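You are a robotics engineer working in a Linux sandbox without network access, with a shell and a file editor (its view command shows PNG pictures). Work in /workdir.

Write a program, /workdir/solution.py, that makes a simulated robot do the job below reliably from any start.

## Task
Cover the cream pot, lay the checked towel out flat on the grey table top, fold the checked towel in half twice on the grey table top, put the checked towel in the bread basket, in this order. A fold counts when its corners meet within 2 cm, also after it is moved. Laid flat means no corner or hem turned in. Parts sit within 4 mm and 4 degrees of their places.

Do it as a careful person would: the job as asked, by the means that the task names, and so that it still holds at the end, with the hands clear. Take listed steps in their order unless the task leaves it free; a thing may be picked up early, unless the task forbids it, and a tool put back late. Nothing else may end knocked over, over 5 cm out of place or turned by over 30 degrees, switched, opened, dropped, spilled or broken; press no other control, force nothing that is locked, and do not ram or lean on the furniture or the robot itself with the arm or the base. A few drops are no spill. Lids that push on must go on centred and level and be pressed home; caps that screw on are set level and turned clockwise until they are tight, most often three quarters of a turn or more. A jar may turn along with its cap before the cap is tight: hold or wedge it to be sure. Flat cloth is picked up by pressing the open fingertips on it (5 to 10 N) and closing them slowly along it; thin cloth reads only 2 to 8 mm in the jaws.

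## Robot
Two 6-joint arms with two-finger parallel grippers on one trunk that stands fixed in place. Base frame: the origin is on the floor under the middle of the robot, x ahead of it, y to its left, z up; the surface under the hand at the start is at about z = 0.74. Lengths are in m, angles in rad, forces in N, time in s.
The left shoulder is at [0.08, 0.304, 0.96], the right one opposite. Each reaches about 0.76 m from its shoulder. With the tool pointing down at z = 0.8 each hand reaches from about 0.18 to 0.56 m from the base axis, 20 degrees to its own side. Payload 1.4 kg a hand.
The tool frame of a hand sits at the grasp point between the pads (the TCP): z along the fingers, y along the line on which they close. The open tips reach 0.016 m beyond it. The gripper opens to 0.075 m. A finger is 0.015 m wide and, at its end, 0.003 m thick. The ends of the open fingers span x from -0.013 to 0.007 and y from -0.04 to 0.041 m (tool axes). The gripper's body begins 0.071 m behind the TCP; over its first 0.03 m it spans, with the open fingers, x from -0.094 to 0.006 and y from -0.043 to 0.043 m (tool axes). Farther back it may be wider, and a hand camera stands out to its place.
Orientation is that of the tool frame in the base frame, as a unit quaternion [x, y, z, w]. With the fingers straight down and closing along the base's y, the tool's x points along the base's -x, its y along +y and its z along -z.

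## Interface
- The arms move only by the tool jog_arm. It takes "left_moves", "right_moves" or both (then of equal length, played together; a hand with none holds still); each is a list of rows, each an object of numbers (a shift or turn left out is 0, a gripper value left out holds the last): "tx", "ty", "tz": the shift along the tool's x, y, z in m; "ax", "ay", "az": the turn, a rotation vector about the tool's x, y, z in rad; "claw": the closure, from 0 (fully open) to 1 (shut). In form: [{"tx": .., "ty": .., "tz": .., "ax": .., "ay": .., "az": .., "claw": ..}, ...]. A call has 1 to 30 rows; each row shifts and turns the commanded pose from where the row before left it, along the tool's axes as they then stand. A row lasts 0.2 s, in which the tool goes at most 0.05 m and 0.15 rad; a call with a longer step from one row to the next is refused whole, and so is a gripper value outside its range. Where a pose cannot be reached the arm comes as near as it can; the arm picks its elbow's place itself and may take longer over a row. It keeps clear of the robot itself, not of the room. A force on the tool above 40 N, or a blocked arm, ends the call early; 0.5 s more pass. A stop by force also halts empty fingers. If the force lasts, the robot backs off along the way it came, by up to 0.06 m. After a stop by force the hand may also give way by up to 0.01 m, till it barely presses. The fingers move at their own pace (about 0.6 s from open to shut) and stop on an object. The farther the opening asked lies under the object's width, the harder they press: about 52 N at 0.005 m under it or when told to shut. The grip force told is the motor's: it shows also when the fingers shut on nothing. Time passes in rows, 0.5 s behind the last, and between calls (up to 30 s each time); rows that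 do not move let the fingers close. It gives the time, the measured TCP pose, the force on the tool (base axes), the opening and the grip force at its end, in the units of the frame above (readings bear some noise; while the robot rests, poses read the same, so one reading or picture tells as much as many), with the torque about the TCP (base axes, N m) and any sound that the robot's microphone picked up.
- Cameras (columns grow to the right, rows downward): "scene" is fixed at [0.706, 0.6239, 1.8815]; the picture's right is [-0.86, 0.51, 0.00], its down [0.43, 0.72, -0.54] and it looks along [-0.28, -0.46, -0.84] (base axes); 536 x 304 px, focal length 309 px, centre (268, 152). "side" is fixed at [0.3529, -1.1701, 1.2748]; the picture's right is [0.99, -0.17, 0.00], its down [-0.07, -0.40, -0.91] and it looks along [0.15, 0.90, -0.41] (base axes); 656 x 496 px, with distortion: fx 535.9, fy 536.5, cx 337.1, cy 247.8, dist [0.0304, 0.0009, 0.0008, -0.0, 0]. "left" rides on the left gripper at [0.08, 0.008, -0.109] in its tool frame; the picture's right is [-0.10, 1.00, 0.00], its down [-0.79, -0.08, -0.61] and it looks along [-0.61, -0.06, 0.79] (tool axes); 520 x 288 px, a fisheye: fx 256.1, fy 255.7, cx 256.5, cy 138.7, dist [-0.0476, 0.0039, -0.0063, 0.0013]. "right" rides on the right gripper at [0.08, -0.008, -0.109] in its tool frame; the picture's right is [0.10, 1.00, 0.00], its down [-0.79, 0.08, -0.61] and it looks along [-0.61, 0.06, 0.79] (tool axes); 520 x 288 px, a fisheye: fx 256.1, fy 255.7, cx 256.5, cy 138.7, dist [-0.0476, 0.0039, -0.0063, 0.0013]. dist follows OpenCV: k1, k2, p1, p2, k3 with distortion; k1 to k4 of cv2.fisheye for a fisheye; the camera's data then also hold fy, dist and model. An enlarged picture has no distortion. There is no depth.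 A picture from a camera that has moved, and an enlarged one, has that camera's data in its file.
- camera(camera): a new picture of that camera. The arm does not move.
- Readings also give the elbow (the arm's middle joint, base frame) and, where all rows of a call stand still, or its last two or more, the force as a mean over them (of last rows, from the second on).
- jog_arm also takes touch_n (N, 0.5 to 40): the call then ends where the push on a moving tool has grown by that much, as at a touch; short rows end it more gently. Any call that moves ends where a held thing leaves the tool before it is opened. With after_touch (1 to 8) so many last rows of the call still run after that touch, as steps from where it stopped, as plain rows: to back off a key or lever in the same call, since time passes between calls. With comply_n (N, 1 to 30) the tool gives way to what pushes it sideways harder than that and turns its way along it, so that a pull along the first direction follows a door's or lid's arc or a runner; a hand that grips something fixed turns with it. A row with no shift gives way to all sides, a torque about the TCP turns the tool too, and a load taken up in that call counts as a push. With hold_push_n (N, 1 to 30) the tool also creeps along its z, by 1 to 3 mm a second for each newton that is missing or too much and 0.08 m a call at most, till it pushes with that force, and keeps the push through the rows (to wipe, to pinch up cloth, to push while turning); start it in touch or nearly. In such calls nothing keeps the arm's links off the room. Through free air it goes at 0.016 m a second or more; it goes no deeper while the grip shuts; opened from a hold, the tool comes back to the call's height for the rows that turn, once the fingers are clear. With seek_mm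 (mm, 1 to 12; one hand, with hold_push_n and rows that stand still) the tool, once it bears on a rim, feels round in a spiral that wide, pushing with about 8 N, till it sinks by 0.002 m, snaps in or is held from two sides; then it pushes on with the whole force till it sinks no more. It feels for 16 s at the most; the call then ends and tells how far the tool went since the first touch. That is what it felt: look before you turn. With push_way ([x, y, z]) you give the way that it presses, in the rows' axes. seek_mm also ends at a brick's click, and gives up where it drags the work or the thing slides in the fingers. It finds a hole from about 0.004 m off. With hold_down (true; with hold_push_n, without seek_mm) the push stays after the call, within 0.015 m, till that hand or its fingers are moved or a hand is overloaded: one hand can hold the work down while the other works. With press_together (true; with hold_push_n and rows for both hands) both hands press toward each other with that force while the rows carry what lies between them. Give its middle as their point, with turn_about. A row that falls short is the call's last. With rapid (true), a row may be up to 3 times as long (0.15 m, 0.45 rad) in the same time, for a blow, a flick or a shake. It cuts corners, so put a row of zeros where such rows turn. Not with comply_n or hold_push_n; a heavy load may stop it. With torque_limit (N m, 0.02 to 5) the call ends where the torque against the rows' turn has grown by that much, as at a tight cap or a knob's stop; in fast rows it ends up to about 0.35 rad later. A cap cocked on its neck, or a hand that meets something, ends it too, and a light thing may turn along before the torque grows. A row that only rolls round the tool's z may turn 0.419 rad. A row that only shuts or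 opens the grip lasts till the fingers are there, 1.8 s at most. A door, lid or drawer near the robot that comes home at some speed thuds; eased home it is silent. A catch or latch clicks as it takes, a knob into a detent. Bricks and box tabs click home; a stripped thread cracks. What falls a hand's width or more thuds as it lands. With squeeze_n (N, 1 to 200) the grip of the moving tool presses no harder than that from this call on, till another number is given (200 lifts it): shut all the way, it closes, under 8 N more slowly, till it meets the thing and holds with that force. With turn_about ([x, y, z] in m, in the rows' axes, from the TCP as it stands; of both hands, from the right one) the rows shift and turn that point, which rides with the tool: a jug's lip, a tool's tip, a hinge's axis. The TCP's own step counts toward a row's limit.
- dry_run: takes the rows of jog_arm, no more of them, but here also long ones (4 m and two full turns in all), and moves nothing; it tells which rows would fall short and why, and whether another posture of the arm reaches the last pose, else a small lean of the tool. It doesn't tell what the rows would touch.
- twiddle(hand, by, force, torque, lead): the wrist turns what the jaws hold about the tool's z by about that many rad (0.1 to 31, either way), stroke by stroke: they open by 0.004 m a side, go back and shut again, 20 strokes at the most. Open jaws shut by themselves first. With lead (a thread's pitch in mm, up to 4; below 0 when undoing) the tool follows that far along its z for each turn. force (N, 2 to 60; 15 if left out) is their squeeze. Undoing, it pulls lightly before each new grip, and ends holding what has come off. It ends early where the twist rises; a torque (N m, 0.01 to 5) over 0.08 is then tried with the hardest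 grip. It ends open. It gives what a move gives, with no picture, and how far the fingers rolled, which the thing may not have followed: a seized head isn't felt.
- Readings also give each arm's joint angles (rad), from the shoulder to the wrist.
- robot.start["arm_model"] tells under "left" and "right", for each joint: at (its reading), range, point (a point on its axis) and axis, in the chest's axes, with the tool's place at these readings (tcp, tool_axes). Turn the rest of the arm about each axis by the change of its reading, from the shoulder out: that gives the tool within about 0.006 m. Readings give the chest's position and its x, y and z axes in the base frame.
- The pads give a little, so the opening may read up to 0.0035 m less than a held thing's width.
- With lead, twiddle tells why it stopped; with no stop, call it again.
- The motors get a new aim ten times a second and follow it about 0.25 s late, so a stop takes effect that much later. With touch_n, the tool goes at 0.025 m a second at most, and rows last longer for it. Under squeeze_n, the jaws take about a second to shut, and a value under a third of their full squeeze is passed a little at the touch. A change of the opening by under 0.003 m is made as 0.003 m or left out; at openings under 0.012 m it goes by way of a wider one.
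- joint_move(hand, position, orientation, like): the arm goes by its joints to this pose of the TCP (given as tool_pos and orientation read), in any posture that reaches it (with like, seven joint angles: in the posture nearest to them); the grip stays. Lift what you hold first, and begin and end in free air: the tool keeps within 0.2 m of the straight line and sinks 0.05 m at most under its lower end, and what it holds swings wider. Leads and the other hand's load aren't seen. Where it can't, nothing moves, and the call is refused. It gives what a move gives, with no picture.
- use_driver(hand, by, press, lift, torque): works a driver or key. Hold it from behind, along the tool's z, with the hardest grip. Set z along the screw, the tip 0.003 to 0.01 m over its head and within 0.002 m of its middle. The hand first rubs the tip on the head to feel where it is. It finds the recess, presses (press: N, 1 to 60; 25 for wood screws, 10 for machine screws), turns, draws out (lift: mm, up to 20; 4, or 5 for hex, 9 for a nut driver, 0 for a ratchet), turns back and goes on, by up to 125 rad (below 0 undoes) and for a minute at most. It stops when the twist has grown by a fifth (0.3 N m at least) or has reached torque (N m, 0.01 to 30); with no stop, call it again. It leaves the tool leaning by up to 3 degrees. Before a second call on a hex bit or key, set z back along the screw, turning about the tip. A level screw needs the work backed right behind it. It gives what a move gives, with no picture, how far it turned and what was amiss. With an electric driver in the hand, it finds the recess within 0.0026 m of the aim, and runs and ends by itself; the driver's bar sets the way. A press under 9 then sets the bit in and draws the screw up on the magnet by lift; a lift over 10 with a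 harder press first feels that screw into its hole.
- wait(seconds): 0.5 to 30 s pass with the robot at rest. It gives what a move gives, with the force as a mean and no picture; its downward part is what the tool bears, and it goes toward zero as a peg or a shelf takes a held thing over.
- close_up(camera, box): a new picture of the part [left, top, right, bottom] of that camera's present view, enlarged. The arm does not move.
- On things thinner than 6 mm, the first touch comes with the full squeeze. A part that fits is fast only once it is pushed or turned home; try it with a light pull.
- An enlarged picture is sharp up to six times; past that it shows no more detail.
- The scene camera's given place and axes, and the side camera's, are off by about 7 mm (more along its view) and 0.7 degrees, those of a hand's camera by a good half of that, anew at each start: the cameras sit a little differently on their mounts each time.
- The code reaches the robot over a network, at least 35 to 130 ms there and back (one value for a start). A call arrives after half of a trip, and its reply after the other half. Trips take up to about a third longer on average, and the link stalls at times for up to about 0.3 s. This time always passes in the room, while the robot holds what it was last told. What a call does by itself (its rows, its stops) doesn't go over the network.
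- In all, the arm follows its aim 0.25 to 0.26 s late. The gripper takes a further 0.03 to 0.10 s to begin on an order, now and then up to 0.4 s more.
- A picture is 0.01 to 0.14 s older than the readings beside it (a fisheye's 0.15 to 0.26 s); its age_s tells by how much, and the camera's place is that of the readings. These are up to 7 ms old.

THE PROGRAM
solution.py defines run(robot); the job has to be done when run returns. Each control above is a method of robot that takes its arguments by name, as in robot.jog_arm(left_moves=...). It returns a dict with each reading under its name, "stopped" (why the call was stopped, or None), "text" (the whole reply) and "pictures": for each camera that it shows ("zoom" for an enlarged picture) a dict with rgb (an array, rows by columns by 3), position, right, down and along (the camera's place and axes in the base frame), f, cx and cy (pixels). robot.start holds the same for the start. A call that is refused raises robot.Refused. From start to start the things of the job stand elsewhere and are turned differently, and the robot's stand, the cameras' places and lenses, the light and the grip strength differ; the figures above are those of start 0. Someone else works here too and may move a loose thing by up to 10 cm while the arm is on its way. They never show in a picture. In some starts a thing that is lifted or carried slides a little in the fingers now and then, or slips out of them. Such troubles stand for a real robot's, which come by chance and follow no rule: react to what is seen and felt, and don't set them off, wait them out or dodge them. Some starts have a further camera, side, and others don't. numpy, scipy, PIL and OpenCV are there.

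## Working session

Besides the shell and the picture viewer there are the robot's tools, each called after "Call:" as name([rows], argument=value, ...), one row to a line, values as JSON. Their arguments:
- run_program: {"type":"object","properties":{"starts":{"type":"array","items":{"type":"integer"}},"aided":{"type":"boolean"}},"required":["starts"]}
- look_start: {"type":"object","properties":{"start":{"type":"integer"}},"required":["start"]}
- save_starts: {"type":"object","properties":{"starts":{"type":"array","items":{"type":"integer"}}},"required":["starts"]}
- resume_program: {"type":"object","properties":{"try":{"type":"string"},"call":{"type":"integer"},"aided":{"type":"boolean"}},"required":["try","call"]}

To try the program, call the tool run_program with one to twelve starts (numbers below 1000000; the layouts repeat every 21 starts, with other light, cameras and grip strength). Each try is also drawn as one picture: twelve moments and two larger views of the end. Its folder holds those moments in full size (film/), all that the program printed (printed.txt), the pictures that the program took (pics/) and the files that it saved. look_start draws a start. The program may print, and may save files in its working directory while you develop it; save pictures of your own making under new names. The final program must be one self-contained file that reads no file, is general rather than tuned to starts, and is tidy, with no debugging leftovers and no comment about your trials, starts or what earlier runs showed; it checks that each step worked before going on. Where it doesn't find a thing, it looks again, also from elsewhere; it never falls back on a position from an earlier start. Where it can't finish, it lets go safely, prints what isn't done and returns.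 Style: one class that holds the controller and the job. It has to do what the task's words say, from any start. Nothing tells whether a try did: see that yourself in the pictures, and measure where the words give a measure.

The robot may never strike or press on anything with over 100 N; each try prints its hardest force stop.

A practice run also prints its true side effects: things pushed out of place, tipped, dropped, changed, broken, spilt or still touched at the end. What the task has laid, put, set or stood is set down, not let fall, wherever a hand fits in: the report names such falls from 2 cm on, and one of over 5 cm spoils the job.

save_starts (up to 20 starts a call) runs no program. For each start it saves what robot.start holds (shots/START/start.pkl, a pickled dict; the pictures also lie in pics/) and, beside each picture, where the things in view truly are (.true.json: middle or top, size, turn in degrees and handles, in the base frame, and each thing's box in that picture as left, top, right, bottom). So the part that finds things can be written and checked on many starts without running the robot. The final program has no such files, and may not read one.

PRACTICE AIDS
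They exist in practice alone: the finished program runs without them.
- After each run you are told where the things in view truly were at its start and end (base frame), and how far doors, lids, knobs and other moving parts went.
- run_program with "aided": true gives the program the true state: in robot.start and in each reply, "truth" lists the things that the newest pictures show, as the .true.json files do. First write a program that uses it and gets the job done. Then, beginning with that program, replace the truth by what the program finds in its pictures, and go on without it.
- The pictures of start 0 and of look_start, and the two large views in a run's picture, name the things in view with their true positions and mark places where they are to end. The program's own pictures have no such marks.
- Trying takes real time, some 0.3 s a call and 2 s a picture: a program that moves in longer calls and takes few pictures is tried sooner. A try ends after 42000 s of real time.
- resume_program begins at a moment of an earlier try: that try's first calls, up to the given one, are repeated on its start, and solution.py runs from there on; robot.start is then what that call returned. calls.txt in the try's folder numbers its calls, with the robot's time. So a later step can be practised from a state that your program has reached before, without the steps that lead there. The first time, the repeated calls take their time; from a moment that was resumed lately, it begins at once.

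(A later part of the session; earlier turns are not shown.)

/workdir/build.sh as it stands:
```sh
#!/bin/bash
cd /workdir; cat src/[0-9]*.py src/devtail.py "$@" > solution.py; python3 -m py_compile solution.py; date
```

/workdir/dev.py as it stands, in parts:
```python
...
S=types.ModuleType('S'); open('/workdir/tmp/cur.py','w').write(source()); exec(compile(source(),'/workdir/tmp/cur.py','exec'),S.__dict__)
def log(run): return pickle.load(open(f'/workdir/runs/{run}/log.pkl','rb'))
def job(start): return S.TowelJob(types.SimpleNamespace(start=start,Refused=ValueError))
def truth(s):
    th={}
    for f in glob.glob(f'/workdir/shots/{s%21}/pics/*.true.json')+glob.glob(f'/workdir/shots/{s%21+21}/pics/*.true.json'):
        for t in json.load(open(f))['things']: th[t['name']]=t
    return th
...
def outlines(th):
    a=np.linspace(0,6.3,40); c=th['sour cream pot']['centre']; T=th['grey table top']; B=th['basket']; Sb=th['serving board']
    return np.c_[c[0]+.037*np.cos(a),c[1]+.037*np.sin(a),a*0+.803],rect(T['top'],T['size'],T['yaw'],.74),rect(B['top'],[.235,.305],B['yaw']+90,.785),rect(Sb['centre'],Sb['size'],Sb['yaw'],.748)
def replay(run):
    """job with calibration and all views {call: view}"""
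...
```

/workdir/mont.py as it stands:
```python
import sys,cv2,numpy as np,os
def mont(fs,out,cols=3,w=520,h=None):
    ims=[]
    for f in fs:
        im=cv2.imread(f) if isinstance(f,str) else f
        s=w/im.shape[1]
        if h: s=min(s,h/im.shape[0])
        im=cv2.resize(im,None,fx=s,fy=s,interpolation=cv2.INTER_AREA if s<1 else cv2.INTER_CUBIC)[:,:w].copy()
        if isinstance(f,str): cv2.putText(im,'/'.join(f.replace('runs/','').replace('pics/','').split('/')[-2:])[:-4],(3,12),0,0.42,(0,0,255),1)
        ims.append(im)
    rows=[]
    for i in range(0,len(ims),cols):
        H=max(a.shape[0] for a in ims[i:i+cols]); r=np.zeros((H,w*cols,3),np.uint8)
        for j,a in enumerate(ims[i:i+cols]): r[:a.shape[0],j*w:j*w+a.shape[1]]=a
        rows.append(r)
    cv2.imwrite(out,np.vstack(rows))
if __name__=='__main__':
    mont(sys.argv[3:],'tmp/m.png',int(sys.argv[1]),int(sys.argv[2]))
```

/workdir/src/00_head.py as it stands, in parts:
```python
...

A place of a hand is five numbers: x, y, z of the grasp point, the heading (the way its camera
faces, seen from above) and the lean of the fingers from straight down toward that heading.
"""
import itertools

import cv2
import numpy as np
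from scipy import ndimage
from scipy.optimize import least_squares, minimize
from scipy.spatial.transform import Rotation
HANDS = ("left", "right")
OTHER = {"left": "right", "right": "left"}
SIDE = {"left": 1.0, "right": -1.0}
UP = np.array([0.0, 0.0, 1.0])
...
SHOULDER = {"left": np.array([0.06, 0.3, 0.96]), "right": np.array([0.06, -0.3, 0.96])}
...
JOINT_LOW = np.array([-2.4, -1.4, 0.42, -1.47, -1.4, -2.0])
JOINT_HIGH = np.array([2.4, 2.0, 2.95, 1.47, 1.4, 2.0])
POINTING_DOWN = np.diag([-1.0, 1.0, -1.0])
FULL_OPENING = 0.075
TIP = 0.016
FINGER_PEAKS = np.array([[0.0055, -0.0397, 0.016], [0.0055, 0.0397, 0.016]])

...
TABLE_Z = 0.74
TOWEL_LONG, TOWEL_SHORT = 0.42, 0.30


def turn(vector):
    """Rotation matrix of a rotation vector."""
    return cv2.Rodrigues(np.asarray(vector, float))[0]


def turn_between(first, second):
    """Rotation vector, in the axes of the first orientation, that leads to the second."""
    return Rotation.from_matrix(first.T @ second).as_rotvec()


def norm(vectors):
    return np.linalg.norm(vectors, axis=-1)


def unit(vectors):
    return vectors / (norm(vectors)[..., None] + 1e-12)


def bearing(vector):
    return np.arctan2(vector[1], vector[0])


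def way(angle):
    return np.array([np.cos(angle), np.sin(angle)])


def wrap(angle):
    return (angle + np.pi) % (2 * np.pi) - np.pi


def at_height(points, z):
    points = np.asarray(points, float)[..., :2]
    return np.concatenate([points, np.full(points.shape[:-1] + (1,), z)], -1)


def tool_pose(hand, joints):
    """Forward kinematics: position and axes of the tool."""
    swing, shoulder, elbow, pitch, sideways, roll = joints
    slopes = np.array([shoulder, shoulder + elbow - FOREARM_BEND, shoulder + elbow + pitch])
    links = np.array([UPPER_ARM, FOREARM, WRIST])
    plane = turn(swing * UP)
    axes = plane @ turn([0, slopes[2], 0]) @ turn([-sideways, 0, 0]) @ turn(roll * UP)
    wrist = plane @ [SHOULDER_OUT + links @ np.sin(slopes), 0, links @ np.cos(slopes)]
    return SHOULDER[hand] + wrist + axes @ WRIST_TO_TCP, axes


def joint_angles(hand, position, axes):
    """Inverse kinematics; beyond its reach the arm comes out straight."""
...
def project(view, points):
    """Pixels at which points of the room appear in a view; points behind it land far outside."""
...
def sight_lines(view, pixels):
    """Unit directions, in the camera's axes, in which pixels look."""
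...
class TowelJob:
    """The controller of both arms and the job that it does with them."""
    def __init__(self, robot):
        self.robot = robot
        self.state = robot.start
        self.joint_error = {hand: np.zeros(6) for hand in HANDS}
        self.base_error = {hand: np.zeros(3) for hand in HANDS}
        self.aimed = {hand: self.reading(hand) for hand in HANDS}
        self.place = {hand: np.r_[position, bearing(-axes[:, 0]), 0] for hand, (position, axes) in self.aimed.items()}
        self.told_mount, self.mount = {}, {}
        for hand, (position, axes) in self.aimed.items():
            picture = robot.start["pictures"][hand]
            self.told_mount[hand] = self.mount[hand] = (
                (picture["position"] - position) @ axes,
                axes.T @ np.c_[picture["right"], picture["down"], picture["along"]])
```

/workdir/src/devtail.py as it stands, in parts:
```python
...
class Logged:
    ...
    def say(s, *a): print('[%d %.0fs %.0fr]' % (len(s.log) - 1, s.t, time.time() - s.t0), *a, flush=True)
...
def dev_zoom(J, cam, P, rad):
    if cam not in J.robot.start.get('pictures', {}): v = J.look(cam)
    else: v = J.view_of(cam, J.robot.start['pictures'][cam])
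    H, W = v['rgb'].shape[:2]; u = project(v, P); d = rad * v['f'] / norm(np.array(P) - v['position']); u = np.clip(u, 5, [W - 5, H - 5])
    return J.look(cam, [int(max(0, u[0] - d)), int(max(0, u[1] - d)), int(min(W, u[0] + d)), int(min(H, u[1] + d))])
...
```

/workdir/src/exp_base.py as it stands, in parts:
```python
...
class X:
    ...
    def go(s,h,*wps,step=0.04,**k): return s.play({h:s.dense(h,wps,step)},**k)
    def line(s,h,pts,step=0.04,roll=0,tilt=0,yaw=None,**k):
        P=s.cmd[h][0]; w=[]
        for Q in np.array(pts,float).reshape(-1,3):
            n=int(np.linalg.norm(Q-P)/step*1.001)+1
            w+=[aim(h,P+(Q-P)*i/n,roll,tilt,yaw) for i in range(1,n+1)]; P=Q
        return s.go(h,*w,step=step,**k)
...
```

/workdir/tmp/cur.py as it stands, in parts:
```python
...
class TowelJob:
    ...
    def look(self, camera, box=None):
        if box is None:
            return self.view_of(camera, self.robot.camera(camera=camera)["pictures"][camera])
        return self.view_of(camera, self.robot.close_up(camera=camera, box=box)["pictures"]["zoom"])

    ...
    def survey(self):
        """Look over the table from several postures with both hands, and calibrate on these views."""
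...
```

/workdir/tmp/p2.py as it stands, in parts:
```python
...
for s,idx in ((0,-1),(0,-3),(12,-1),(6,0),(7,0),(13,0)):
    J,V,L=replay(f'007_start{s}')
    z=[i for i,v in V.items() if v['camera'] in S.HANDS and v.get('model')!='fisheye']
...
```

View /workdir/tmp/m.png

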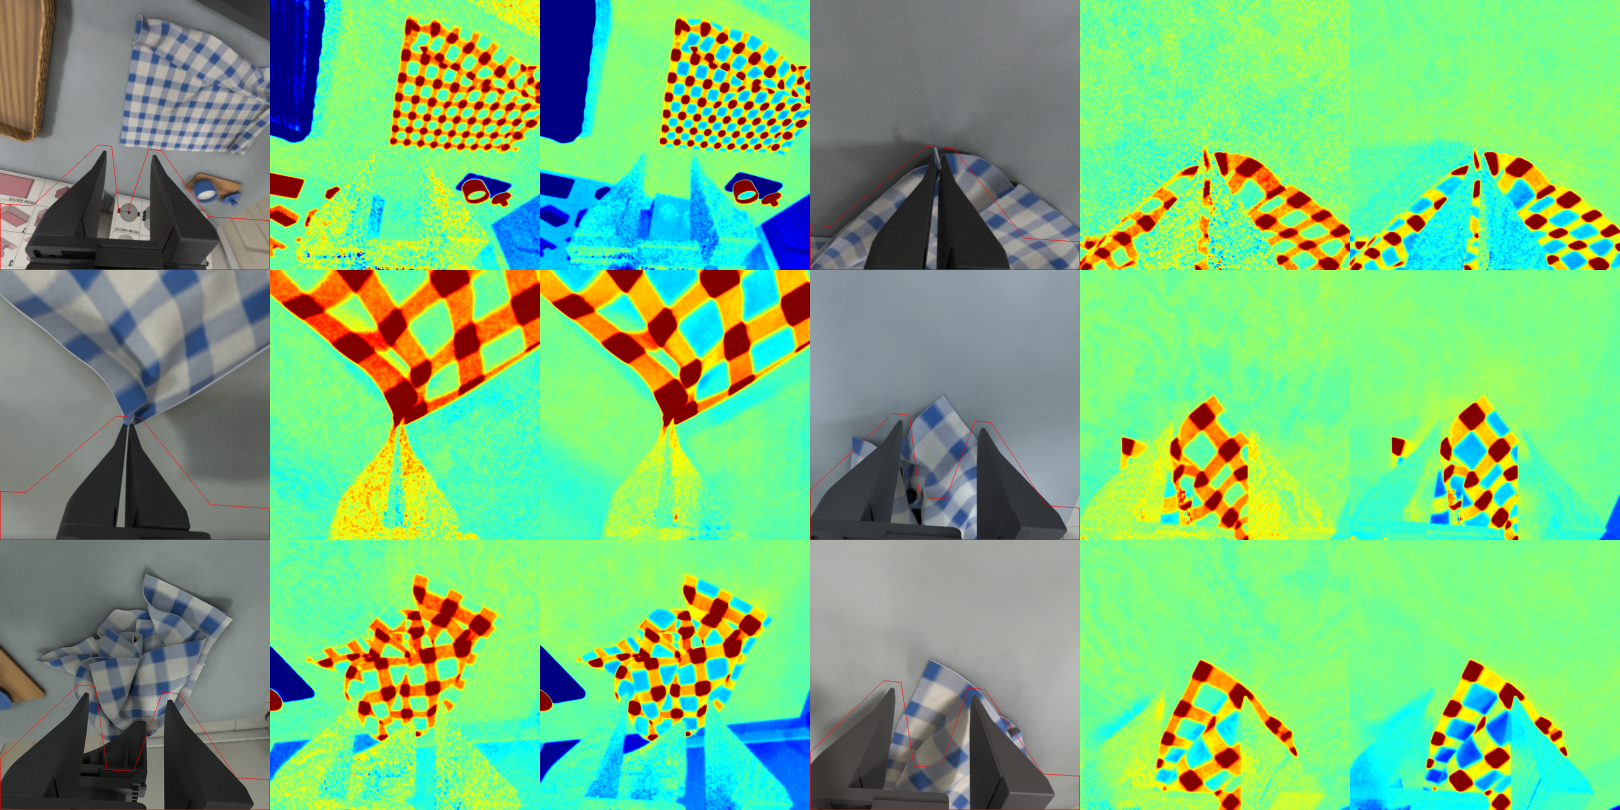

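```bash
cd /workdir; cp -r src src_old; rm src/exp_base.py
python3 - <<'E'
import re
h=open('src/00_head.py').read()
h=h.replace('''A place of a hand is five numbers: x, y, z of the grasp point, the heading''','''A place of a hand is five numbers: x, y, z of its fingertips, the heading''')
h=h.replace('import itertools\n','import itertools\nfrom types import SimpleNamespace\n').replace('least_squares, minimize','least_squares')
h=h.replace('''TIP = 0.016
''','''FINGERTIP = np.array([0.003, 0.0, 0.016])
BULGES = np.array([[0.085, 0.0, -0.16], [0.085, 0.0, -0.11], [0.0, 0.06, -0.055], [0.0, -0.06, -0.055]])
TRUNK_FRONT, TRUNK_TOP = 0.18, 0.93
WIDE_BOX = [100, 0, 420, 200]
''')
h=h.replace('''TOWEL_LONG, TOWEL_SHORT = 0.42, 0.30
''','''TOWEL_LONG, TOWEL_SHORT = 0.42, 0.30
TABLE_HALF = np.array([0.345, 0.595])

# The map of the table: a grid of points in the base frame.
CELL = 0.002
GRID = np.stack(np.meshgrid(np.arange(0, 1, CELL), np.arange(-0.9, 0.9, CELL), indexing="ij"), -1)
''')
h=h.replace('''def tool_pose(''','''def across(vector):
    return np.array([-vector[1], vector[0]])


def disc(radius):
    """A round window on the map."""
    return cv2.getStructuringElement(cv2.MORPH_ELLIPSE, (2 * round(radius / CELL) + 1,) * 2)


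def on_map(values, points):
    return ndimage.map_coordinates(values, np.moveaxis((points - GRID[0, 0]) / CELL, -1, 0), order=0)


def tool_pose(''')
h=h.replace('''np.r_[position, bearing(-axes[:, 0]), 0] for hand, (position, axes) in self.aimed.items()}''','''np.r_[position + axes @ FINGERTIP, bearing(-axes[:, 0]), 0]
                      for hand, (position, axes) in self.aimed.items()}''')
h=h.replace('''        self.told_mount, self.mount = {}, {}
''','''        self.table_middle, self.table_turn, self.pot = None, 0.0, None
        self.told_mount, self.mount = {}, {}
''')
open('src/00_head.py','w').write(h)
E
cat > src/10_motion.py <<'E'
    def reading(self, hand):
        return (np.array(self.state[hand + "_tool_pos"]),
                Rotation.from_quat(self.state[hand + "_orientation"]).as_matrix())

    def opening(self, hand):
        return self.state[hand + "_grip_width"]

    def corrected(self, hand, position, axes, sign=1):
        """The true pose for a reading of the tool or, with sign -1, the reading for a true pose."""
        shift = self.base_error[hand]
        joints = joint_angles(hand, position - shift * (sign < 0), axes)
        moved, axes = tool_pose(hand, joints + sign * self.joint_error[hand])
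        return position + moved - tool_pose(hand, joints)[0] + sign * shift, axes

    def pose(self, hand):
        return self.corrected(hand, *self.reading(hand))

    def fingertips(self, hand):
        position, axes = self.pose(hand)
        return position + axes @ FINGERTIP

    def in_reach(self, hand, point, axes):
        """Whether the fingertips can be at a point with the joints in range and the hand off the trunk."""
        position = point - axes @ FINGERTIP - self.base_error[hand]
        joints = joint_angles(hand, position, axes) - self.joint_error[hand]
        bulges = position + BULGES @ axes.T
        clear = bulges[:, 0] + np.maximum(bulges[:, 2] - TRUNK_TOP, 0) > TRUNK_FRONT
        return bool(clear.all() and (joints > JOINT_LOW).all() and (joints < JOINT_HIGH).all())

    def orientation(self, hand, place, slack=2.0):
        """The tool's axes at a place, tilted by up to slack outward or toward the trunk as the reach needs."""
        axes = turn(place[3] * UP) @ turn([0, -place[4], 0]) @ POINTING_DOWN
        outward = np.r_[way(bearing(place[:2] - SHOULDER[hand][:2]) - np.pi / 2), 0]
        for extra in np.arange(0, slack + 0.01, 0.025):
            for tilted in (turn(outward * extra) @ axes, turn([0, min(extra, 0.8), 0]) @ axes):
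                if self.in_reach(hand, place[:3], tilted):
                    return tilted
        return None

    def command(self, hand, place):
        """The reading of the tool that puts the hand at a place."""
        axes = self.orientation(hand, place)
        if axes is None:
            raise RuntimeError(f"the {hand} hand cannot reach {place[:3].round(2)}")
        return self.corrected(hand, place[:3] - axes @ FINGERTIP, axes, -1)

    def move(self, routes, pace=0.048, claw=None, rest=0, **options):
        """Take one or both hands, in step, along lists of places."""
        routes = {hand: np.vstack([self.place[hand], route]) for hand, route in routes.items()}
        legs = np.diff(list(routes.values()), axis=1)
        counts = np.maximum(norm(legs[..., :3]) / pace, norm(legs[..., 3:]) / 0.135).max(0).astype(int) + 1
        marks = np.concatenate([leg + np.arange(1, count + 1) / count for leg, count in enumerate(counts)])
        paths = {}
        for hand, route in routes.items():
            places = np.array([np.interp(marks, range(len(route)), column) for column in route.T]).T
            paths[hand] = [self.command(hand, place) for place in places]
            paths[hand] += paths[hand][-1:] * rest
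        for hand, route in routes.items():
            self.place[hand] = route[-1].copy()
        self.follow(paths, claw, **options)

    def follow(self, paths, claw=None, **options):
        """Send poses, in terms of the readings, as rows; claw is one closure or one for each pose."""
        count = len(next(iter(paths.values())))
        claws = [None] * count if claw is None else np.broadcast_to(claw, count)
        rows = {hand: [] for hand in paths}
        for index in range(count):
            steps = {hand: (path[index][0] - self.aimed[hand][0], turn_between(self.aimed[hand][1], path[index][1]))
                     for hand, path in paths.items()}
            parts = int(max(max(norm(shift) / 0.0498, norm(spin) / 0.148) for shift, spin in steps.values())) + 1
            for hand, (shift, spin) in steps.items():
                for part in range(parts):
                    step = np.r_[shift @ self.aimed[hand][1] @ turn(spin * part / parts), spin] / parts
                    row = dict(zip(("tx", "ty", "tz", "ax", "ay", "az"), step.round(6).tolist()))
                    rows[hand].append(row if claws[index] is None else {**row, "claw": float(claws[index])})
                self.aimed[hand] = paths[hand][index]
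        for first in range(0, len(rows[hand]), 30):
            self.state = self.robot.jog_arm(**{hand + "_moves": rows[hand][first:first + 30] for hand in rows}, **options)
            if self.state["stopped"] or "out of reach" in self.state["text"]:
                for hand in paths:
                    self.take_stock(hand)
                raise RuntimeError(f"a move fell short ({self.state['stopped'] or 'out of reach'})")
        for hand in paths:
            if self.place[hand][2] > TABLE_Z:
                self.track(hand)

    def take_stock(self, hand):
        """Start anew from where a hand has come to rest."""
        axes = self.pose(hand)[1]
        outward = bearing(self.fingertips(hand)[:2] - SHOULDER[hand][:2])
        heading = outward + wrap(bearing(axes[:, 1]) - np.pi / 2 - outward)
        self.aimed[hand] = self.reading(hand)
        self.place[hand] = np.r_[self.fingertips(hand), heading, np.arctan2(axes[:2, 2] @ way(heading), -axes[2, 2])]

    def track(self, hand):
        """Draw the believed command toward the reading: sag and pressing set the two apart unseen."""
        position, axes = self.reading(hand)
        shift, spin = self.aimed[hand][0] - position, turn_between(axes, self.aimed[hand][1])
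        self.aimed[hand] = (position + np.clip(0.8 * shift, -0.005, 0.005), axes @ turn(np.clip(0.8 * spin, -0.02, 0.02)))

    def settle(self, hands, within=0.002, tries=3):
        """Make up for the joints' friction till the hands are at their places."""
        for _ in range(tries):
            paths = {}
            for hand in hands:
                wanted, (position, axes) = self.command(hand, self.place[hand]), self.reading(hand)
                if norm(wanted[0] - position) > within:
                    paths[hand] = [(self.aimed[hand][0] + wanted[0] - position,
                                    wanted[1] @ axes.T @ self.aimed[hand][1])] * 2
            if not paths:
                return
            self.follow(paths)

    def lower(self, hands, depth, **options):
        """Go straight down, keeping what settling has made up."""
        steps = np.linspace(0, depth, int(depth / 0.012) + 2)[1:]
        for hand in hands:
            self.place[hand][2] -= depth
        self.follow({hand: [(self.aimed[hand][0] - step * UP, self.aimed[hand][1]) for step in steps] for hand in hands}, **options)

    def lift(self, hands, height, **options):
        self.move({hand: [self.place[hand] + [0, 0, height, 0, 0]] for hand in hands}, **options)

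    def grip(self, hands, width, **options):
        self.follow({hand: [self.aimed[hand]] for hand in hands}, 1 - width / FULL_OPENING, **options)

    def spot(self, ahead, aside):
        """A point on the table, measured from its middle away from the robot and to the left."""
        return self.table_middle + ahead * way(self.table_turn) + aside * across(way(self.table_turn))

    def on_table(self, points):
        """The reverse of spot."""
        return (points[..., :2] - self.table_middle) @ np.c_[way(self.table_turn), across(way(self.table_turn))]

    def station(self, hand, ahead, aside, height, heading=None, lean=0.0):
        """A place over the table; with no heading the hand faces away from its shoulder."""
        point = self.spot(ahead, aside)
        heading = bearing(point - SHOULDER[hand][:2]) if heading is None else self.table_turn + heading
        return np.r_[point, TABLE_Z + height, heading, lean]

    def park(self, hand):
        """Take an empty hand up and out of the other's way."""
        aside = np.r_[0.3, 0.42 * SIDE[hand], 1.02, 0.3 * SIDE[hand], 0.2]
        self.move({hand: [self.raised(hand), aside]}, claw=0)

    def raised(self, hand):
        """The place over a hand at which it is clear of everything on the table."""
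        return np.maximum(self.place[hand], [-9, -9, TABLE_Z + 0.13, -9, -9])

E
cat > src/30_sight.py <<'E'
    # ------------------------------------------------------------------ seeing the towel

    def hidden(self, view):
        """The pixels of a hand's view that show its own gripper or the pot."""
        height, width = view["rgb"].shape[:2]
        position, axes = view["tool"]
        lines = sight_lines(view, np.stack(np.meshgrid(np.arange(width), np.arange(height)), -1)) @ view["axes"].T @ axes
        lens = (view["position"] - position) @ axes
        hits = lens + lines * (FINGERTIP[2] - lens[2]) / np.maximum(lines[..., 2:], 0.01)
        back, aside = 0.01 - hits[..., 0], abs(hits[..., 1]) - view["opening"] / 2
        mask = ((back > 0) & (aside > -0.004 - 0.1 * back) & (aside < 0.007 + 0.8 * back) | (back > 0.09)).astype(np.uint8)
        if self.pot is not None:
            ring = self.pot[:2] + 0.046 * way(np.linspace(0, 2 * np.pi, 16)).T
            pixels = project(view, np.vstack([at_height(ring, TABLE_Z), at_height(ring, TABLE_Z + 0.095)]))
            if abs(pixels).max() < 2000:
                cv2.fillConvexPoly(mask, cv2.convexHull(pixels.astype(np.int32)), 1)
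        return mask

    def from_above(self, views):
        """A map of the table's log colours, less those of its bare top, and where they were seen."""
        points = at_height(GRID, TABLE_Z)
        inside = (abs(self.on_table(GRID)) < TABLE_HALF).all(-1)
        colours, nearest = np.zeros(points.shape, np.float32), np.full(inside.shape, 0.8)
        for view in views:
            pixels = project(view, points).astype(np.float32)
            logs = np.log(cv2.GaussianBlur(view["rgb"].astype(np.float32), (0, 0), 1.2) + 6)
            logs = cv2.remap(logs, pixels, None, cv2.INTER_LINEAR, borderMode=cv2.BORDER_REPLICATE)
            seen = inside & (cv2.remap(1 - self.hidden(view), pixels, None, cv2.INTER_NEAREST) > 0)
            seen &= logs.max(-1) > np.median(logs[seen]) - 0.9
            blue = logs[..., 2] - logs[..., 0]
            change = cv2.blur(abs(blue - cv2.blur(blue, (15, 15))), (9, 9))
            bare = seen & (change <= np.percentile(change[seen], 15))
            distance = norm(points - view["position"])
            better = seen & (distance < nearest)
            colours[better], nearest[better] = logs[better] - np.median(logs[bare], axis=0), distance[better]
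        return colours, nearest < 0.8

    def towel_in(self, views):
        """The towel's outline on the map, with its area, its corners and the lie of its checks."""
        colours, seen = self.from_above(views)
        tint, blue = colours @ [0.75, -2, 1.25], colours @ [-1, 0, 1]
        stripes = cv2.morphologyEx(((tint > 0.05) & (blue > 0.02)).astype(np.uint8), cv2.MORPH_OPEN, disc(0.002))
        white = (blue < -0.04) & (blue > -0.3) & (colours[..., 0] > -0.1) & (cv2.dilate(stripes, disc(0.016)) > 0)
        mask = cv2.morphologyEx(stripes, cv2.MORPH_CLOSE, disc(0.014)) | white
        mask = cv2.morphologyEx(cv2.morphologyEx(mask, cv2.MORPH_CLOSE, disc(0.004)), cv2.MORPH_OPEN, disc(0.002))
        labels = ndimage.label(ndimage.binary_fill_holes(mask))[0]
        votes = np.bincount(labels[(blue > 0.3) & (labels > 0)], minlength=1)
        if votes.max() < 40:
            raise RuntimeError("the towel is not in view")
        mask = labels == votes.argmax()
        slope = np.gradient(cv2.GaussianBlur(blue, (0, 0), 1))
        slope = (slope[0] + 1j * slope[1]) * mask
        weave = ndimage.gaussian_filter(slope**4 / (abs(slope)**3 + 1e-9), 4) / (ndimage.gaussian_filter(abs(slope), 4) + 1e-3)
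        return SimpleNamespace(mask=mask, seen=seen, colours=colours, weave=weave, points=GRID[mask],
                               area=mask.sum() * CELL**2 / (TOWEL_LONG * TOWEL_SHORT), corners=self.corners_of(mask, seen))

    @staticmethod
    def corners_of(mask, seen):
        """The points of an outline: each with its tip, the way into the cloth and its angle."""
        window = disc(0.03).astype(np.float32)
        share = cv2.filter2D((mask | ~seen).astype(np.float32), -1, window / window.sum())
        rim = mask & ~ndimage.binary_erosion(mask)
        share = np.where(rim, share, 1)
        corners, points = [], GRID[mask]
        for index in np.argwhere((share < 0.36) & (share == ndimage.minimum_filter(share, 21))):
            tip = GRID[tuple(index)]
            near = points[norm(points - tip) < 0.04] - tip
            inward = unit(near.mean(0))
            if all(norm(corner.tip - tip) > 0.02 for corner in corners):
                corners.append(SimpleNamespace(tip=tip, inward=inward, angle=2 * np.pi * share[tuple(index)]))
        return corners

    def overlook(self, hands, aside=None):
        """Look down on the working part of the table, or on a part of it that lies aside."""
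        places = {hand: self.station(hand, self.far - 0.16, self.centre + 0.15 * SIDE[hand] if aside is None else aside,
                                     0.31, -0.2 * SIDE[hand], 0.2) for hand in hands}
        self.move({hand: [self.raised(hand), places[hand]] for hand in hands}, claw=0, rest=2)
        return self.towel_in([self.look(hand, WIDE_BOX) for hand in hands])

    @staticmethod
    def rectangle_of(towel):
        """The corners of the rectangle round the towel, and how far the cloth stays off each."""
        box = cv2.boxPoints(cv2.minAreaRect(towel.points.astype(np.float32))).astype(float)
        return box, np.array([norm(towel.points - corner).min() for corner in box])

E
cat > src/40_towel.py <<'E'
    # ------------------------------------------------------------------ handling the towel

    def grasp_place(self, hand, point, along):
        """The place on the table whose jaws close most nearly across a direction, with little lean."""
        outward = bearing(point - SHOULDER[hand][:2])
        choices = []
        for offset, flip, lean in itertools.product(np.arange(-12, 13) * 0.1, (0, np.pi), np.arange(-12, 19) * 0.05):
            roll = wrap(bearing(along) + flip + offset - outward)
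            cost = abs(offset) + 0.7 * abs(lean) + 0.1 * abs(roll) + max(abs(roll) - 1.6, 0)
            choices.append((cost, outward + roll, lean))
        for _, heading, lean in sorted(choices):
            if all(self.orientation(hand, np.r_[point, TABLE_Z + height, heading, lean], 0) is not None
                   for height in (-0.035, 0.04)):
                return np.r_[point, TABLE_Z, heading, lean]
        raise RuntimeError(f"the {hand} hand cannot reach the towel at {point.round(2)}")

    def pinch(self, hand, place, width):
        """Press the open fingertips on the table at a place, shut them and lift what they have caught."""
        closure = 1 - width / FULL_OPENING
        self.move({hand: [self.raised(hand), place + [0, 0, 0.06, 0, 0], place + [0, 0, 0.02, 0, 0]]}, claw=closure)
        self.settle([hand], 0.0025, 2)
        self.lower([hand], 0.03)
        self.follow({hand: [self.aimed[hand]] * 3}, [closure, closure, 1], hold_push_n=7,
                    push_way=(-UP @ self.aimed[hand][1]).tolist())
        self.lift([hand], 0.055, pace=0.02)
        self.check_hold([hand])

    def check_hold(self, hands):
        for hand in hands:
            if self.opening(hand) < 0.0011:
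                raise RuntimeError(f"the {hand} hand holds no cloth")

    def take_corner(self, hand, corner):
        """Look at a corner from close by, and pinch it with a finger on each side of its tip."""
        place = self.grasp_place(hand, corner.tip + INSET * corner.inward, corner.inward)
        self.move({hand: [self.raised(hand), place + [0, 0, 0.13, 0, 0]]}, claw=0, rest=2)
        found = [seen for seen in self.towel_in([self.look(hand, WIDE_BOX)]).corners if norm(seen.tip - corner.tip) < 0.04]
        if not found:
            raise RuntimeError("the corner is not where it was")
        corner = min(found, key=lambda seen: norm(seen.tip - corner.tip))
        self.pinch(hand, self.grasp_place(hand, corner.tip + INSET * corner.inward, corner.inward), 0.052)
        return corner

    def let_go(self, hands):
        """Set the cloth down where it is held, open the jaws and take them up."""
        self.move({hand: [np.r_[self.place[hand][:2], TABLE_Z + 0.006, self.place[hand][3:]]] for hand in hands}, pace=0.03)
        self.grip(hands, 0.045)
        self.lift(hands, 0.1, pace=0.03)

    def trail(self, hand, height, low):
        """Let the towel hang from a hand, then draw it along the table so that its lowest point trails."""
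        ahead, side = self.far - 0.16, SIDE[hand]
        tail = np.clip(self.on_table(np.array([0.4, -0.03 * side]))[1], 0.11 - 0.05 * side, 0.3)
        here = self.on_table(self.place[hand])
        self.move({hand: [self.station(hand, (here[0] + ahead) / 2, here[1], 0.2),
                          self.station(hand, ahead, tail - 0.03 * side, height)]}, rest=4)
        self.check_hold([hand])
        self.move({hand: [self.station(hand, ahead, tail + 0.02 * side, height - 0.08),
                          self.station(hand, ahead, tail + 0.42 * side, low)]}, pace=0.035)
        self.check_hold([hand])
        return tail

    def farthest_corner(self, towel, point):
        if not towel.corners:
            raise RuntimeError("the towel shows no corner")
        return max(towel.corners, key=lambda corner: norm(corner.tip - point[:2]) - 0.03 * abs(corner.angle - np.pi / 2))

    def shake_out(self, towel):
        """Pick the heap up and draw it out. Returns the corner that trails."""
        middle = towel.points.mean(0)
        hand = "left" if middle[1] > -0.05 else "right"
        self.park(OTHER[hand])
        inner = ndimage.distance_transform_edt(towel.mask)[towel.mask] * CELL > 0.025
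        points = towel.points[inner]
        point = points[norm(points - self.spot(self.far - 0.2, self.on_table(middle)[1] - 0.1)).argmin()]
        place = self.grasp_place(hand, point, across(middle - point))
        self.pinch(hand, place, 0.04)
        self.trail(hand, 0.46, 0.04)
        held = self.place[hand]
        self.let_go([hand])
        return self.farthest_corner(self.overlook(HANDS), held)

    def open_diagonal(self, corner):
        """From one corner, get two opposite ones into the hands and lay the towel down doubled between them."""
        hand = "right" if corner.tip[1] < 0.15 else "left"
        self.park(OTHER[hand])
        self.take_corner(hand, corner)
        for _ in range(3):
            tail = self.trail(hand, 0.53, 0.16)
            corner = self.farthest_corner(self.overlook([OTHER[hand]], tail - 0.03 * SIDE[hand]), self.place[hand])
            self.take_corner(OTHER[hand], corner)
            length = norm(at_height(corner.tip, TABLE_Z) - self.place[hand][:3])
            self.note("length", length)
            if length > 0.39:
                break
            self.let_go([hand])
            self.park(hand)
            hand = OTHER[hand]
        self.lay(0.22, (self.far - 0.03, 0.29), (self.far - 0.03, 0.23), (self.far - 0.27, 0.02), heading=-0.5)

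    def lay(self, half, *stations, heading):
        """Carry the towel between both hands, hanging at first, through (ahead, height) pairs, and let go."""
        routes = {hand: [self.station(hand, ahead, self.centre + half * SIDE[hand], height, heading * SIDE[hand])
                         for ahead, height in stations] for hand in HANDS}
        midway = {hand: np.r_[self.place[hand][:2] * 0.7 + routes[hand][0][:2] * 0.3, TABLE_Z + 0.18,
                              (self.place[hand][3:] + routes[hand][0][3:]) / 2] for hand in HANDS}
        self.move({hand: [midway[hand], routes[hand][0]] for hand in HANDS}, pace=0.04, rest=4)
        self.check_hold(HANDS)
        self.note("hanging")
        self.move({hand: routes[hand][1:] for hand in HANDS}, pace=0.025)
        self.let_go(HANDS)

    def long_hems(self, towel):
        """Pairs of corners, left one first, between which a long hem lies on top; the likeliest first."""
        hems = []
        for pair in itertools.combinations(towel.corners, 2):
            left, right = sorted(pair, key=lambda corner: -self.on_table(corner.tip)[1])
            length, along = norm(left.tip - right.tip), unit(left.tip - right.tip)
            if not TOWEL_LONG - 0.1 < length < TOWEL_LONG + 0.02:
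                continue
            inward = across(along) * np.sign(across(along) @ (left.inward + right.inward))
            strip = np.linspace(left.tip - 0.03 * along, right.tip + 0.03 * along, 30) + 0.02 * inward
            aligned = (on_map(towel.weave, strip) * np.exp(-4j * bearing(along))).real.mean()
            score = aligned - 3 * abs(length - TOWEL_LONG)
            hems.append(SimpleNamespace(score=score, corners={"left": left, "right": right}, inward=inward, length=length))
        return sorted(hems, key=lambda hem: -hem.score)

    def take_hem(self, hem):
        """Pinch both corners of a hem, the first giving slack for the second."""
        first = max(HANDS, key=lambda hand: norm(hem.corners[hand].tip - SHOULDER[hand][:2]))
        second = OTHER[first]
        self.park(second)
        taken = {first: self.take_corner(first, hem.corners[first])}
        slack = 0.03 * unit(hem.corners[second].tip - hem.corners[first].tip)
        self.move({first: [np.r_[self.place[first][:2] + slack, TABLE_Z + 0.03, self.place[first][3:]]]})
        taken[second] = self.take_corner(second, hem.corners[second])
        self.check_hold(HANDS)
        return taken

    def spread(self, hem, fine):
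        """Let the towel hang from a long hem and lay it out toward the robot or, if fine, away from it."""
        self.take_hem(hem)
        half = TOWEL_LONG / 2 - 0.033
        if fine:
            near = self.far - TOWEL_SHORT
            self.lay(half, (near + 0.06, 0.32), (near + 0.01, 0.31), (near + 0.02, 0.25), (self.far - 0.06, 0.04),
                     (self.far - 0.02, 0.015), heading=0.75)
        else:
            self.lay(half, (self.far - 0.02, 0.33), (self.far - 0.03, 0.26), (self.far - 0.26, 0.03), heading=0.0)

    def is_flat(self, towel):
        box, gaps = self.rectangle_of(towel)
        sides = np.sort(norm(box[1:3] - box[:2]))
        self.note("flat?", towel.area, sides, gaps)
        return towel.area > 0.95 and gaps.max() < 0.012 and (abs(sides - [TOWEL_SHORT, TOWEL_LONG]) < 0.015).all()

    def flatten(self, towel):
        best = 0
        for _ in range(6):
            if self.is_flat(towel):
                return towel
            hems = self.long_hems(towel)
            self.note("hems", [(round(hem.score, 2), round(hem.length, 3), hem.corners["left"].tip, hem.corners["right"].tip) for hem in hems])
            hems = [hem for hem in hems if hem.score > 0.2]
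            far = [hem for hem in hems if hem.inward @ way(self.table_turn) < -0.8 and hem.score > 0.45]
            try:
                if far and towel.area > 0.65:
                    self.spread(far[0], True)
                elif hems and towel.area > 0.4:
                    self.spread(hems[0], False)
                else:
                    self.open_diagonal(self.shake_out(towel))
            except RuntimeError as trouble:
                self.note("TROUBLE", trouble)
                self.recover()
            towel = self.overlook(HANDS)
            self.note("laid")
        raise RuntimeError("the towel does not lie flat")

    def recover(self):
        """After a setback: set down what the hands hold and take them clear."""
        for hand in HANDS:
            if 0.0011 < self.opening(hand) < 0.02:
                self.let_go([hand])
            self.park(hand)

E
python3 - <<'E'
h=open('/workdir/src/00_head.py').read()
h=h.replace('TABLE_HALF = np','INSET = 0.021\nTABLE_HALF = np')
open('/workdir/src/00_head.py','w').write(h)
E
cat > tmp/e2.py <<'E'
def setup(R,survey=True):
    J=TowelJob(R); th=R.th
    def note(*a):
        R.say(*a)
        if a[0] in('hanging','laid','TROUBLE','length','shot'):
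            dev_zoom(J,'scene',at_height(J.spot(J.far-0.15,J.centre),0.8),0.4); R.towel()
    J.note=note
    if survey: J.survey()
    T=th['grey table top']; J.table_middle=np.array(T['top'][:2]); J.table_turn=np.radians(T['yaw']+90); J.pot=np.array(th['sour cream pot']['centre'])
    J.far=-0.022; J.centre=np.clip(-T['top'][1],0.2,0.33)
    return J
def experiment(R):
    J=setup(R); c=J.on_table(np.array(R.th['checked towel']['centre']))
    J.park('right'); towel=J.overlook(['left'],c[1])
    towel=J.flatten(towel); R.say('FLAT'); R.towel()
E
./build.sh tmp/e2.py
cat > tmp/p3.py <<'E'
import sys; sys.path.insert(0,'.')
from dev import *
import time
ims=[]
for s,idx in ((0,(-1,-2)),(1,(0,)),(12,(0,)),(6,(0,)),(7,(0,)),(13,(0,))):
    J,V,L=replay(f'007_start{s}'); T=truth(s)['grey table top']; J.table_middle=np.array(T['top'][:2]); J.pot=np.array(truth(s)['sour cream pot']['centre'])
    z=[i for i,v in V.items() if v['camera'] in S.HANDS and v.get('model')!='fisheye']
    t0=time.time(); t=J.towel_in([V[z[i]] for i in idx]); print(time.time()-t0,t.area)
    ims.append(show_towel(t))
    t0=time.time(); c=t.corners[0]; print(J.grasp_place('right',c.tip,c.inward),time.time()-t0)
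mont(ims,'tmp/m.png',6,270)
E
cat >> dev.py <<'E'
def show_towel(t,k=2,pts=(),box=None):
    im=np.clip(np.exp(t.colours)*140,0,255).astype(np.uint8)[...,::-1]*t.seen[...,None]
    c=t.points.mean(0); lo,hi=(np.array([c[0]-.23,c[1]-.33]),np.array([c[0]+.23,c[1]+.33])) if box is None else map(np.array,box)
    i0=np.maximum(((lo-S.GRID[0,0])/S.CELL).astype(int),0); i1=((hi-S.GRID[0,0])/S.CELL).astype(int)
    cut=lambda a:cv2.resize(a[i0[0]:i1[0],i0[1]:i1[1]],None,fx=k,fy=k,interpolation=cv2.INTER_LINEAR)
    im=cut(im.astype(np.uint8)).copy(); m=cut(t.mask.astype(np.uint8)*255)>127; im[m^S.ndimage.binary_erosion(m)]=(0,255,255)
    px=lambda p:tuple((((np.array(p[:2])-S.GRID[0,0])/S.CELL-i0+.5)*k).astype(int)[::-1].tolist())
    for c in t.corners: cv2.circle(im,px(c.tip),4,(0,0,255),1); cv2.line(im,px(c.tip),px(c.tip+c.inward*.025),(0,0,255),2)
    for p in pts: cv2.drawMarker(im,px(p),(0,255,0),cv2.MARKER_TILTED_CROSS,9,2)
    return im[::-1,::-1].copy()
E
sed -i "s/6,270/3,500/" tmp/p3.py; OMP_NUM_THREADS=1 python3 tmp/p3.py
```

```text
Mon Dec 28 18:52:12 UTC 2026
0.5479140281677246 0.7534285714285714
[ 0.21  -0.092  0.74   0.891 -0.2  ] 0.020333528518676758
0.246673583984375 0.06488888888888888Traceback (most recent call last):
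  File "/workdir/tmp/p3.py", line 10, in <module>
    t0=time.time(); c=t.corners[0]; print(J.grasp_place('right',c.tip,c.inward),time.time()-t0)
                      ~~~~~~~~~^^^
IndexError: list index out of range
```

View /workdir/tmp/m.png

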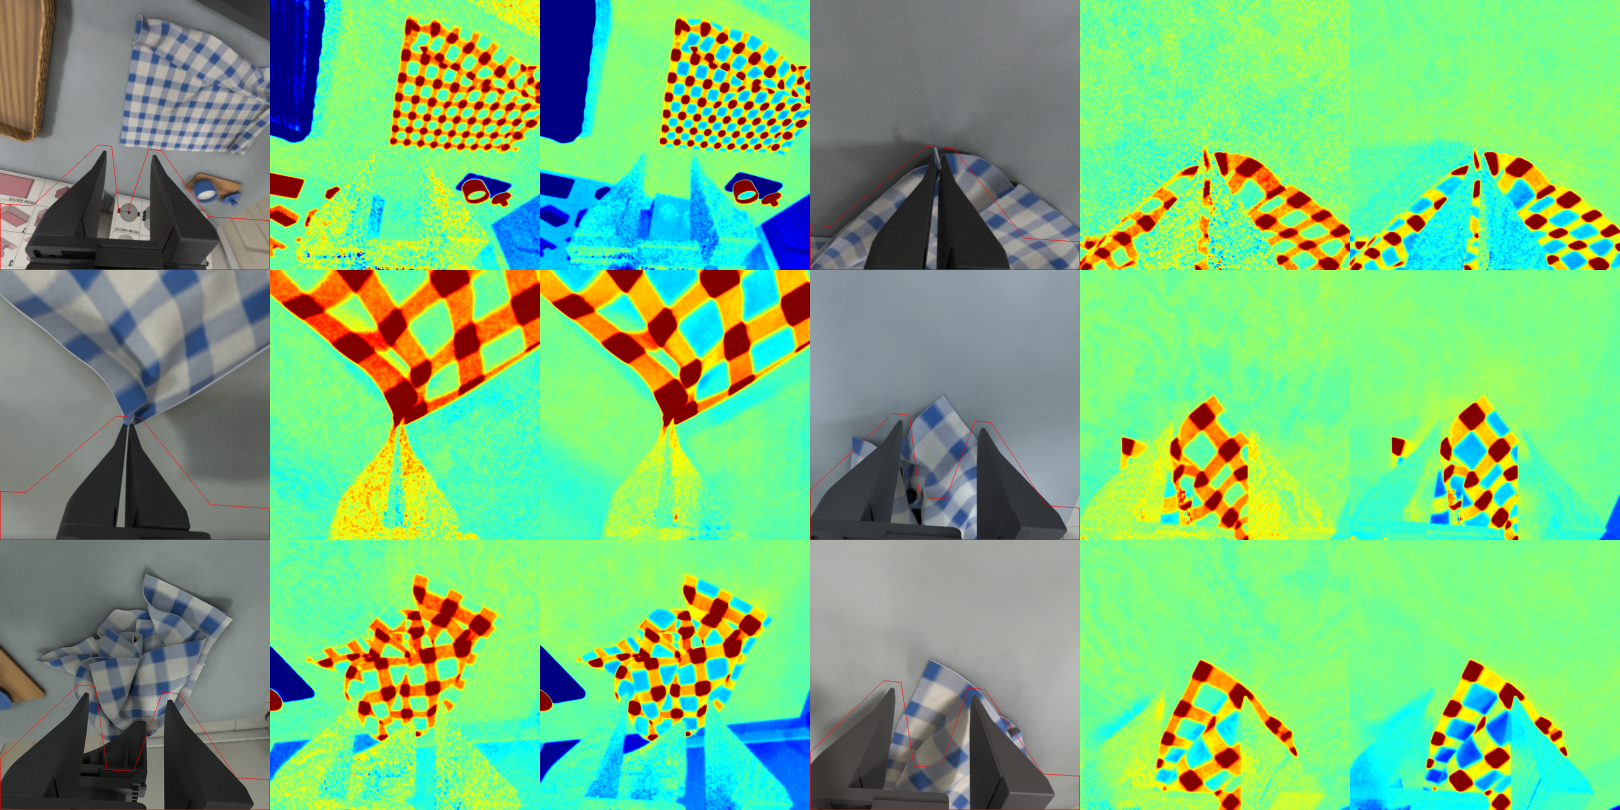

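```bash
cd /workdir; rm tmp/m.png; sed -i '/grasp_place/d' tmp/p3.py; OMP_NUM_THREADS=1 python3 tmp/p3.py
cat > tmp/k1.py <<'E'
import sys; sys.path.insert(0,'.')
from dev import *
L=log('007_start0'); J=job(L[0][2])
for s in (0,2,4,14,15,1):
    T=truth(s)['grey table top']; J.table_middle=np.array(T['top'][:2]); J.far=-0.022; J.centre=np.clip(-T['top'][1],0.2,0.33); out=[]
    def t(name,h,p):
        a=J.orientation(h,p); out.append('%s%s:%s'%(name,h[0],'X' if a is None else '%.2f'%(np.arccos(-a[2,2])*np.sign(a[0,2]+1e-3))))
    for h in S.HANDS:
        side=S.SIDE[h]; tail=np.clip(J.on_table(np.array([0.4,-0.03*side]))[1],0.11-0.05*side,0.3)
        t('hang',h,J.station(h,J.far-.16,tail-.03*side,.53)); t('drag',h,J.station(h,J.far-.16,tail+.42*side,.16))
        t('M0',h,J.station(h,J.far-.03,J.centre+.22*side,.29,-.5*side)); t('M1',h,J.station(h,J.far-.27,J.centre+.22*side,.02,-.5*side))
        t('f0',h,J.station(h,J.far-.29,J.centre+.177*side,.31,.75*side)); t('f1',h,J.station(h,J.far-.28,J.centre+.177*side,.25,.75*side)); t('f2',h,J.station(h,J.far-.02,J.centre+.177*side,.015,.75*side))
        t('fold',h,J.station(h,J.far-.285,J.centre+.177*side,.005,.75*side))
    print(s,*out)
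E
python3 tmp/k1.py
```

```text
0.6699364185333252 0.7534285714285714
0.3992342948913574 0.06488888888888888
0.385786771774292 0.12866666666666668
0.39123964309692383 0.03914285714285714
0.42034316062927246 0.2976190476190476
0.39458799362182617 0.0293015873015873
0 hangl:1.03 dragl:0.00 M0l:0.22 M1l:-0.45 f0l:0.48 f1l:0.05 f2l:0.00 foldl:-0.53 hangr:1.28 dragr:0.00 M0r:0.38 M1r:-0.45 f0r:0.18 f1r:0.00 f2r:0.00 foldr:-0.53
2 hangl:1.28 dragl:0.00 M0l:0.58 M1l:0.00 f0l:0.20 f1l:0.00 f2l:0.18 foldl:0.00 hangr:1.28 dragr:0.00 M0r:0.60 M1r:0.00 f0r:0.20 f1r:0.00 f2r:0.20 foldr:0.00
4 hangl:1.23 dragl:0.00 M0l:0.35 M1l:-0.07 f0l:0.22 f1l:0.00 f2l:0.00 foldl:-0.10 hangr:1.03 dragr:0.00 M0r:0.30 M1r:-0.07 f0r:0.32 f1r:0.00 f2r:0.00 foldr:-0.10
14 hangl:1.12 dragl:0.00 M0l:0.40 M1l:0.00 f0l:0.25 f1l:0.00 f2l:0.00 foldl:0.00 hangr:1.40 dragr:0.00 M0r:0.60 M1r:0.00 f0r:0.20 f1r:0.02 f2r:0.20 foldr:0.00
15 hangl:1.10 dragl:0.00 M0l:0.22 M1l:-0.45 f0l:X f1l:0.10 f2l:0.00 foldl:-0.53 hangr:1.10 dragr:0.00 M0r:0.27 M1r:-0.45 f0r:0.25 f1r:0.00 f2r:0.00 foldr:-0.53
1 hangl:1.23 dragl:0.00 M0l:0.42 M1l:0.00 f0l:0.22 f1l:0.00 f2l:0.00 foldl:0.00 hangr:1.23 dragr:0.00 M0r:0.42 M1r:0.00 f0r:0.22 f1r:0.00 f2r:0.00 foldr:0.00
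```

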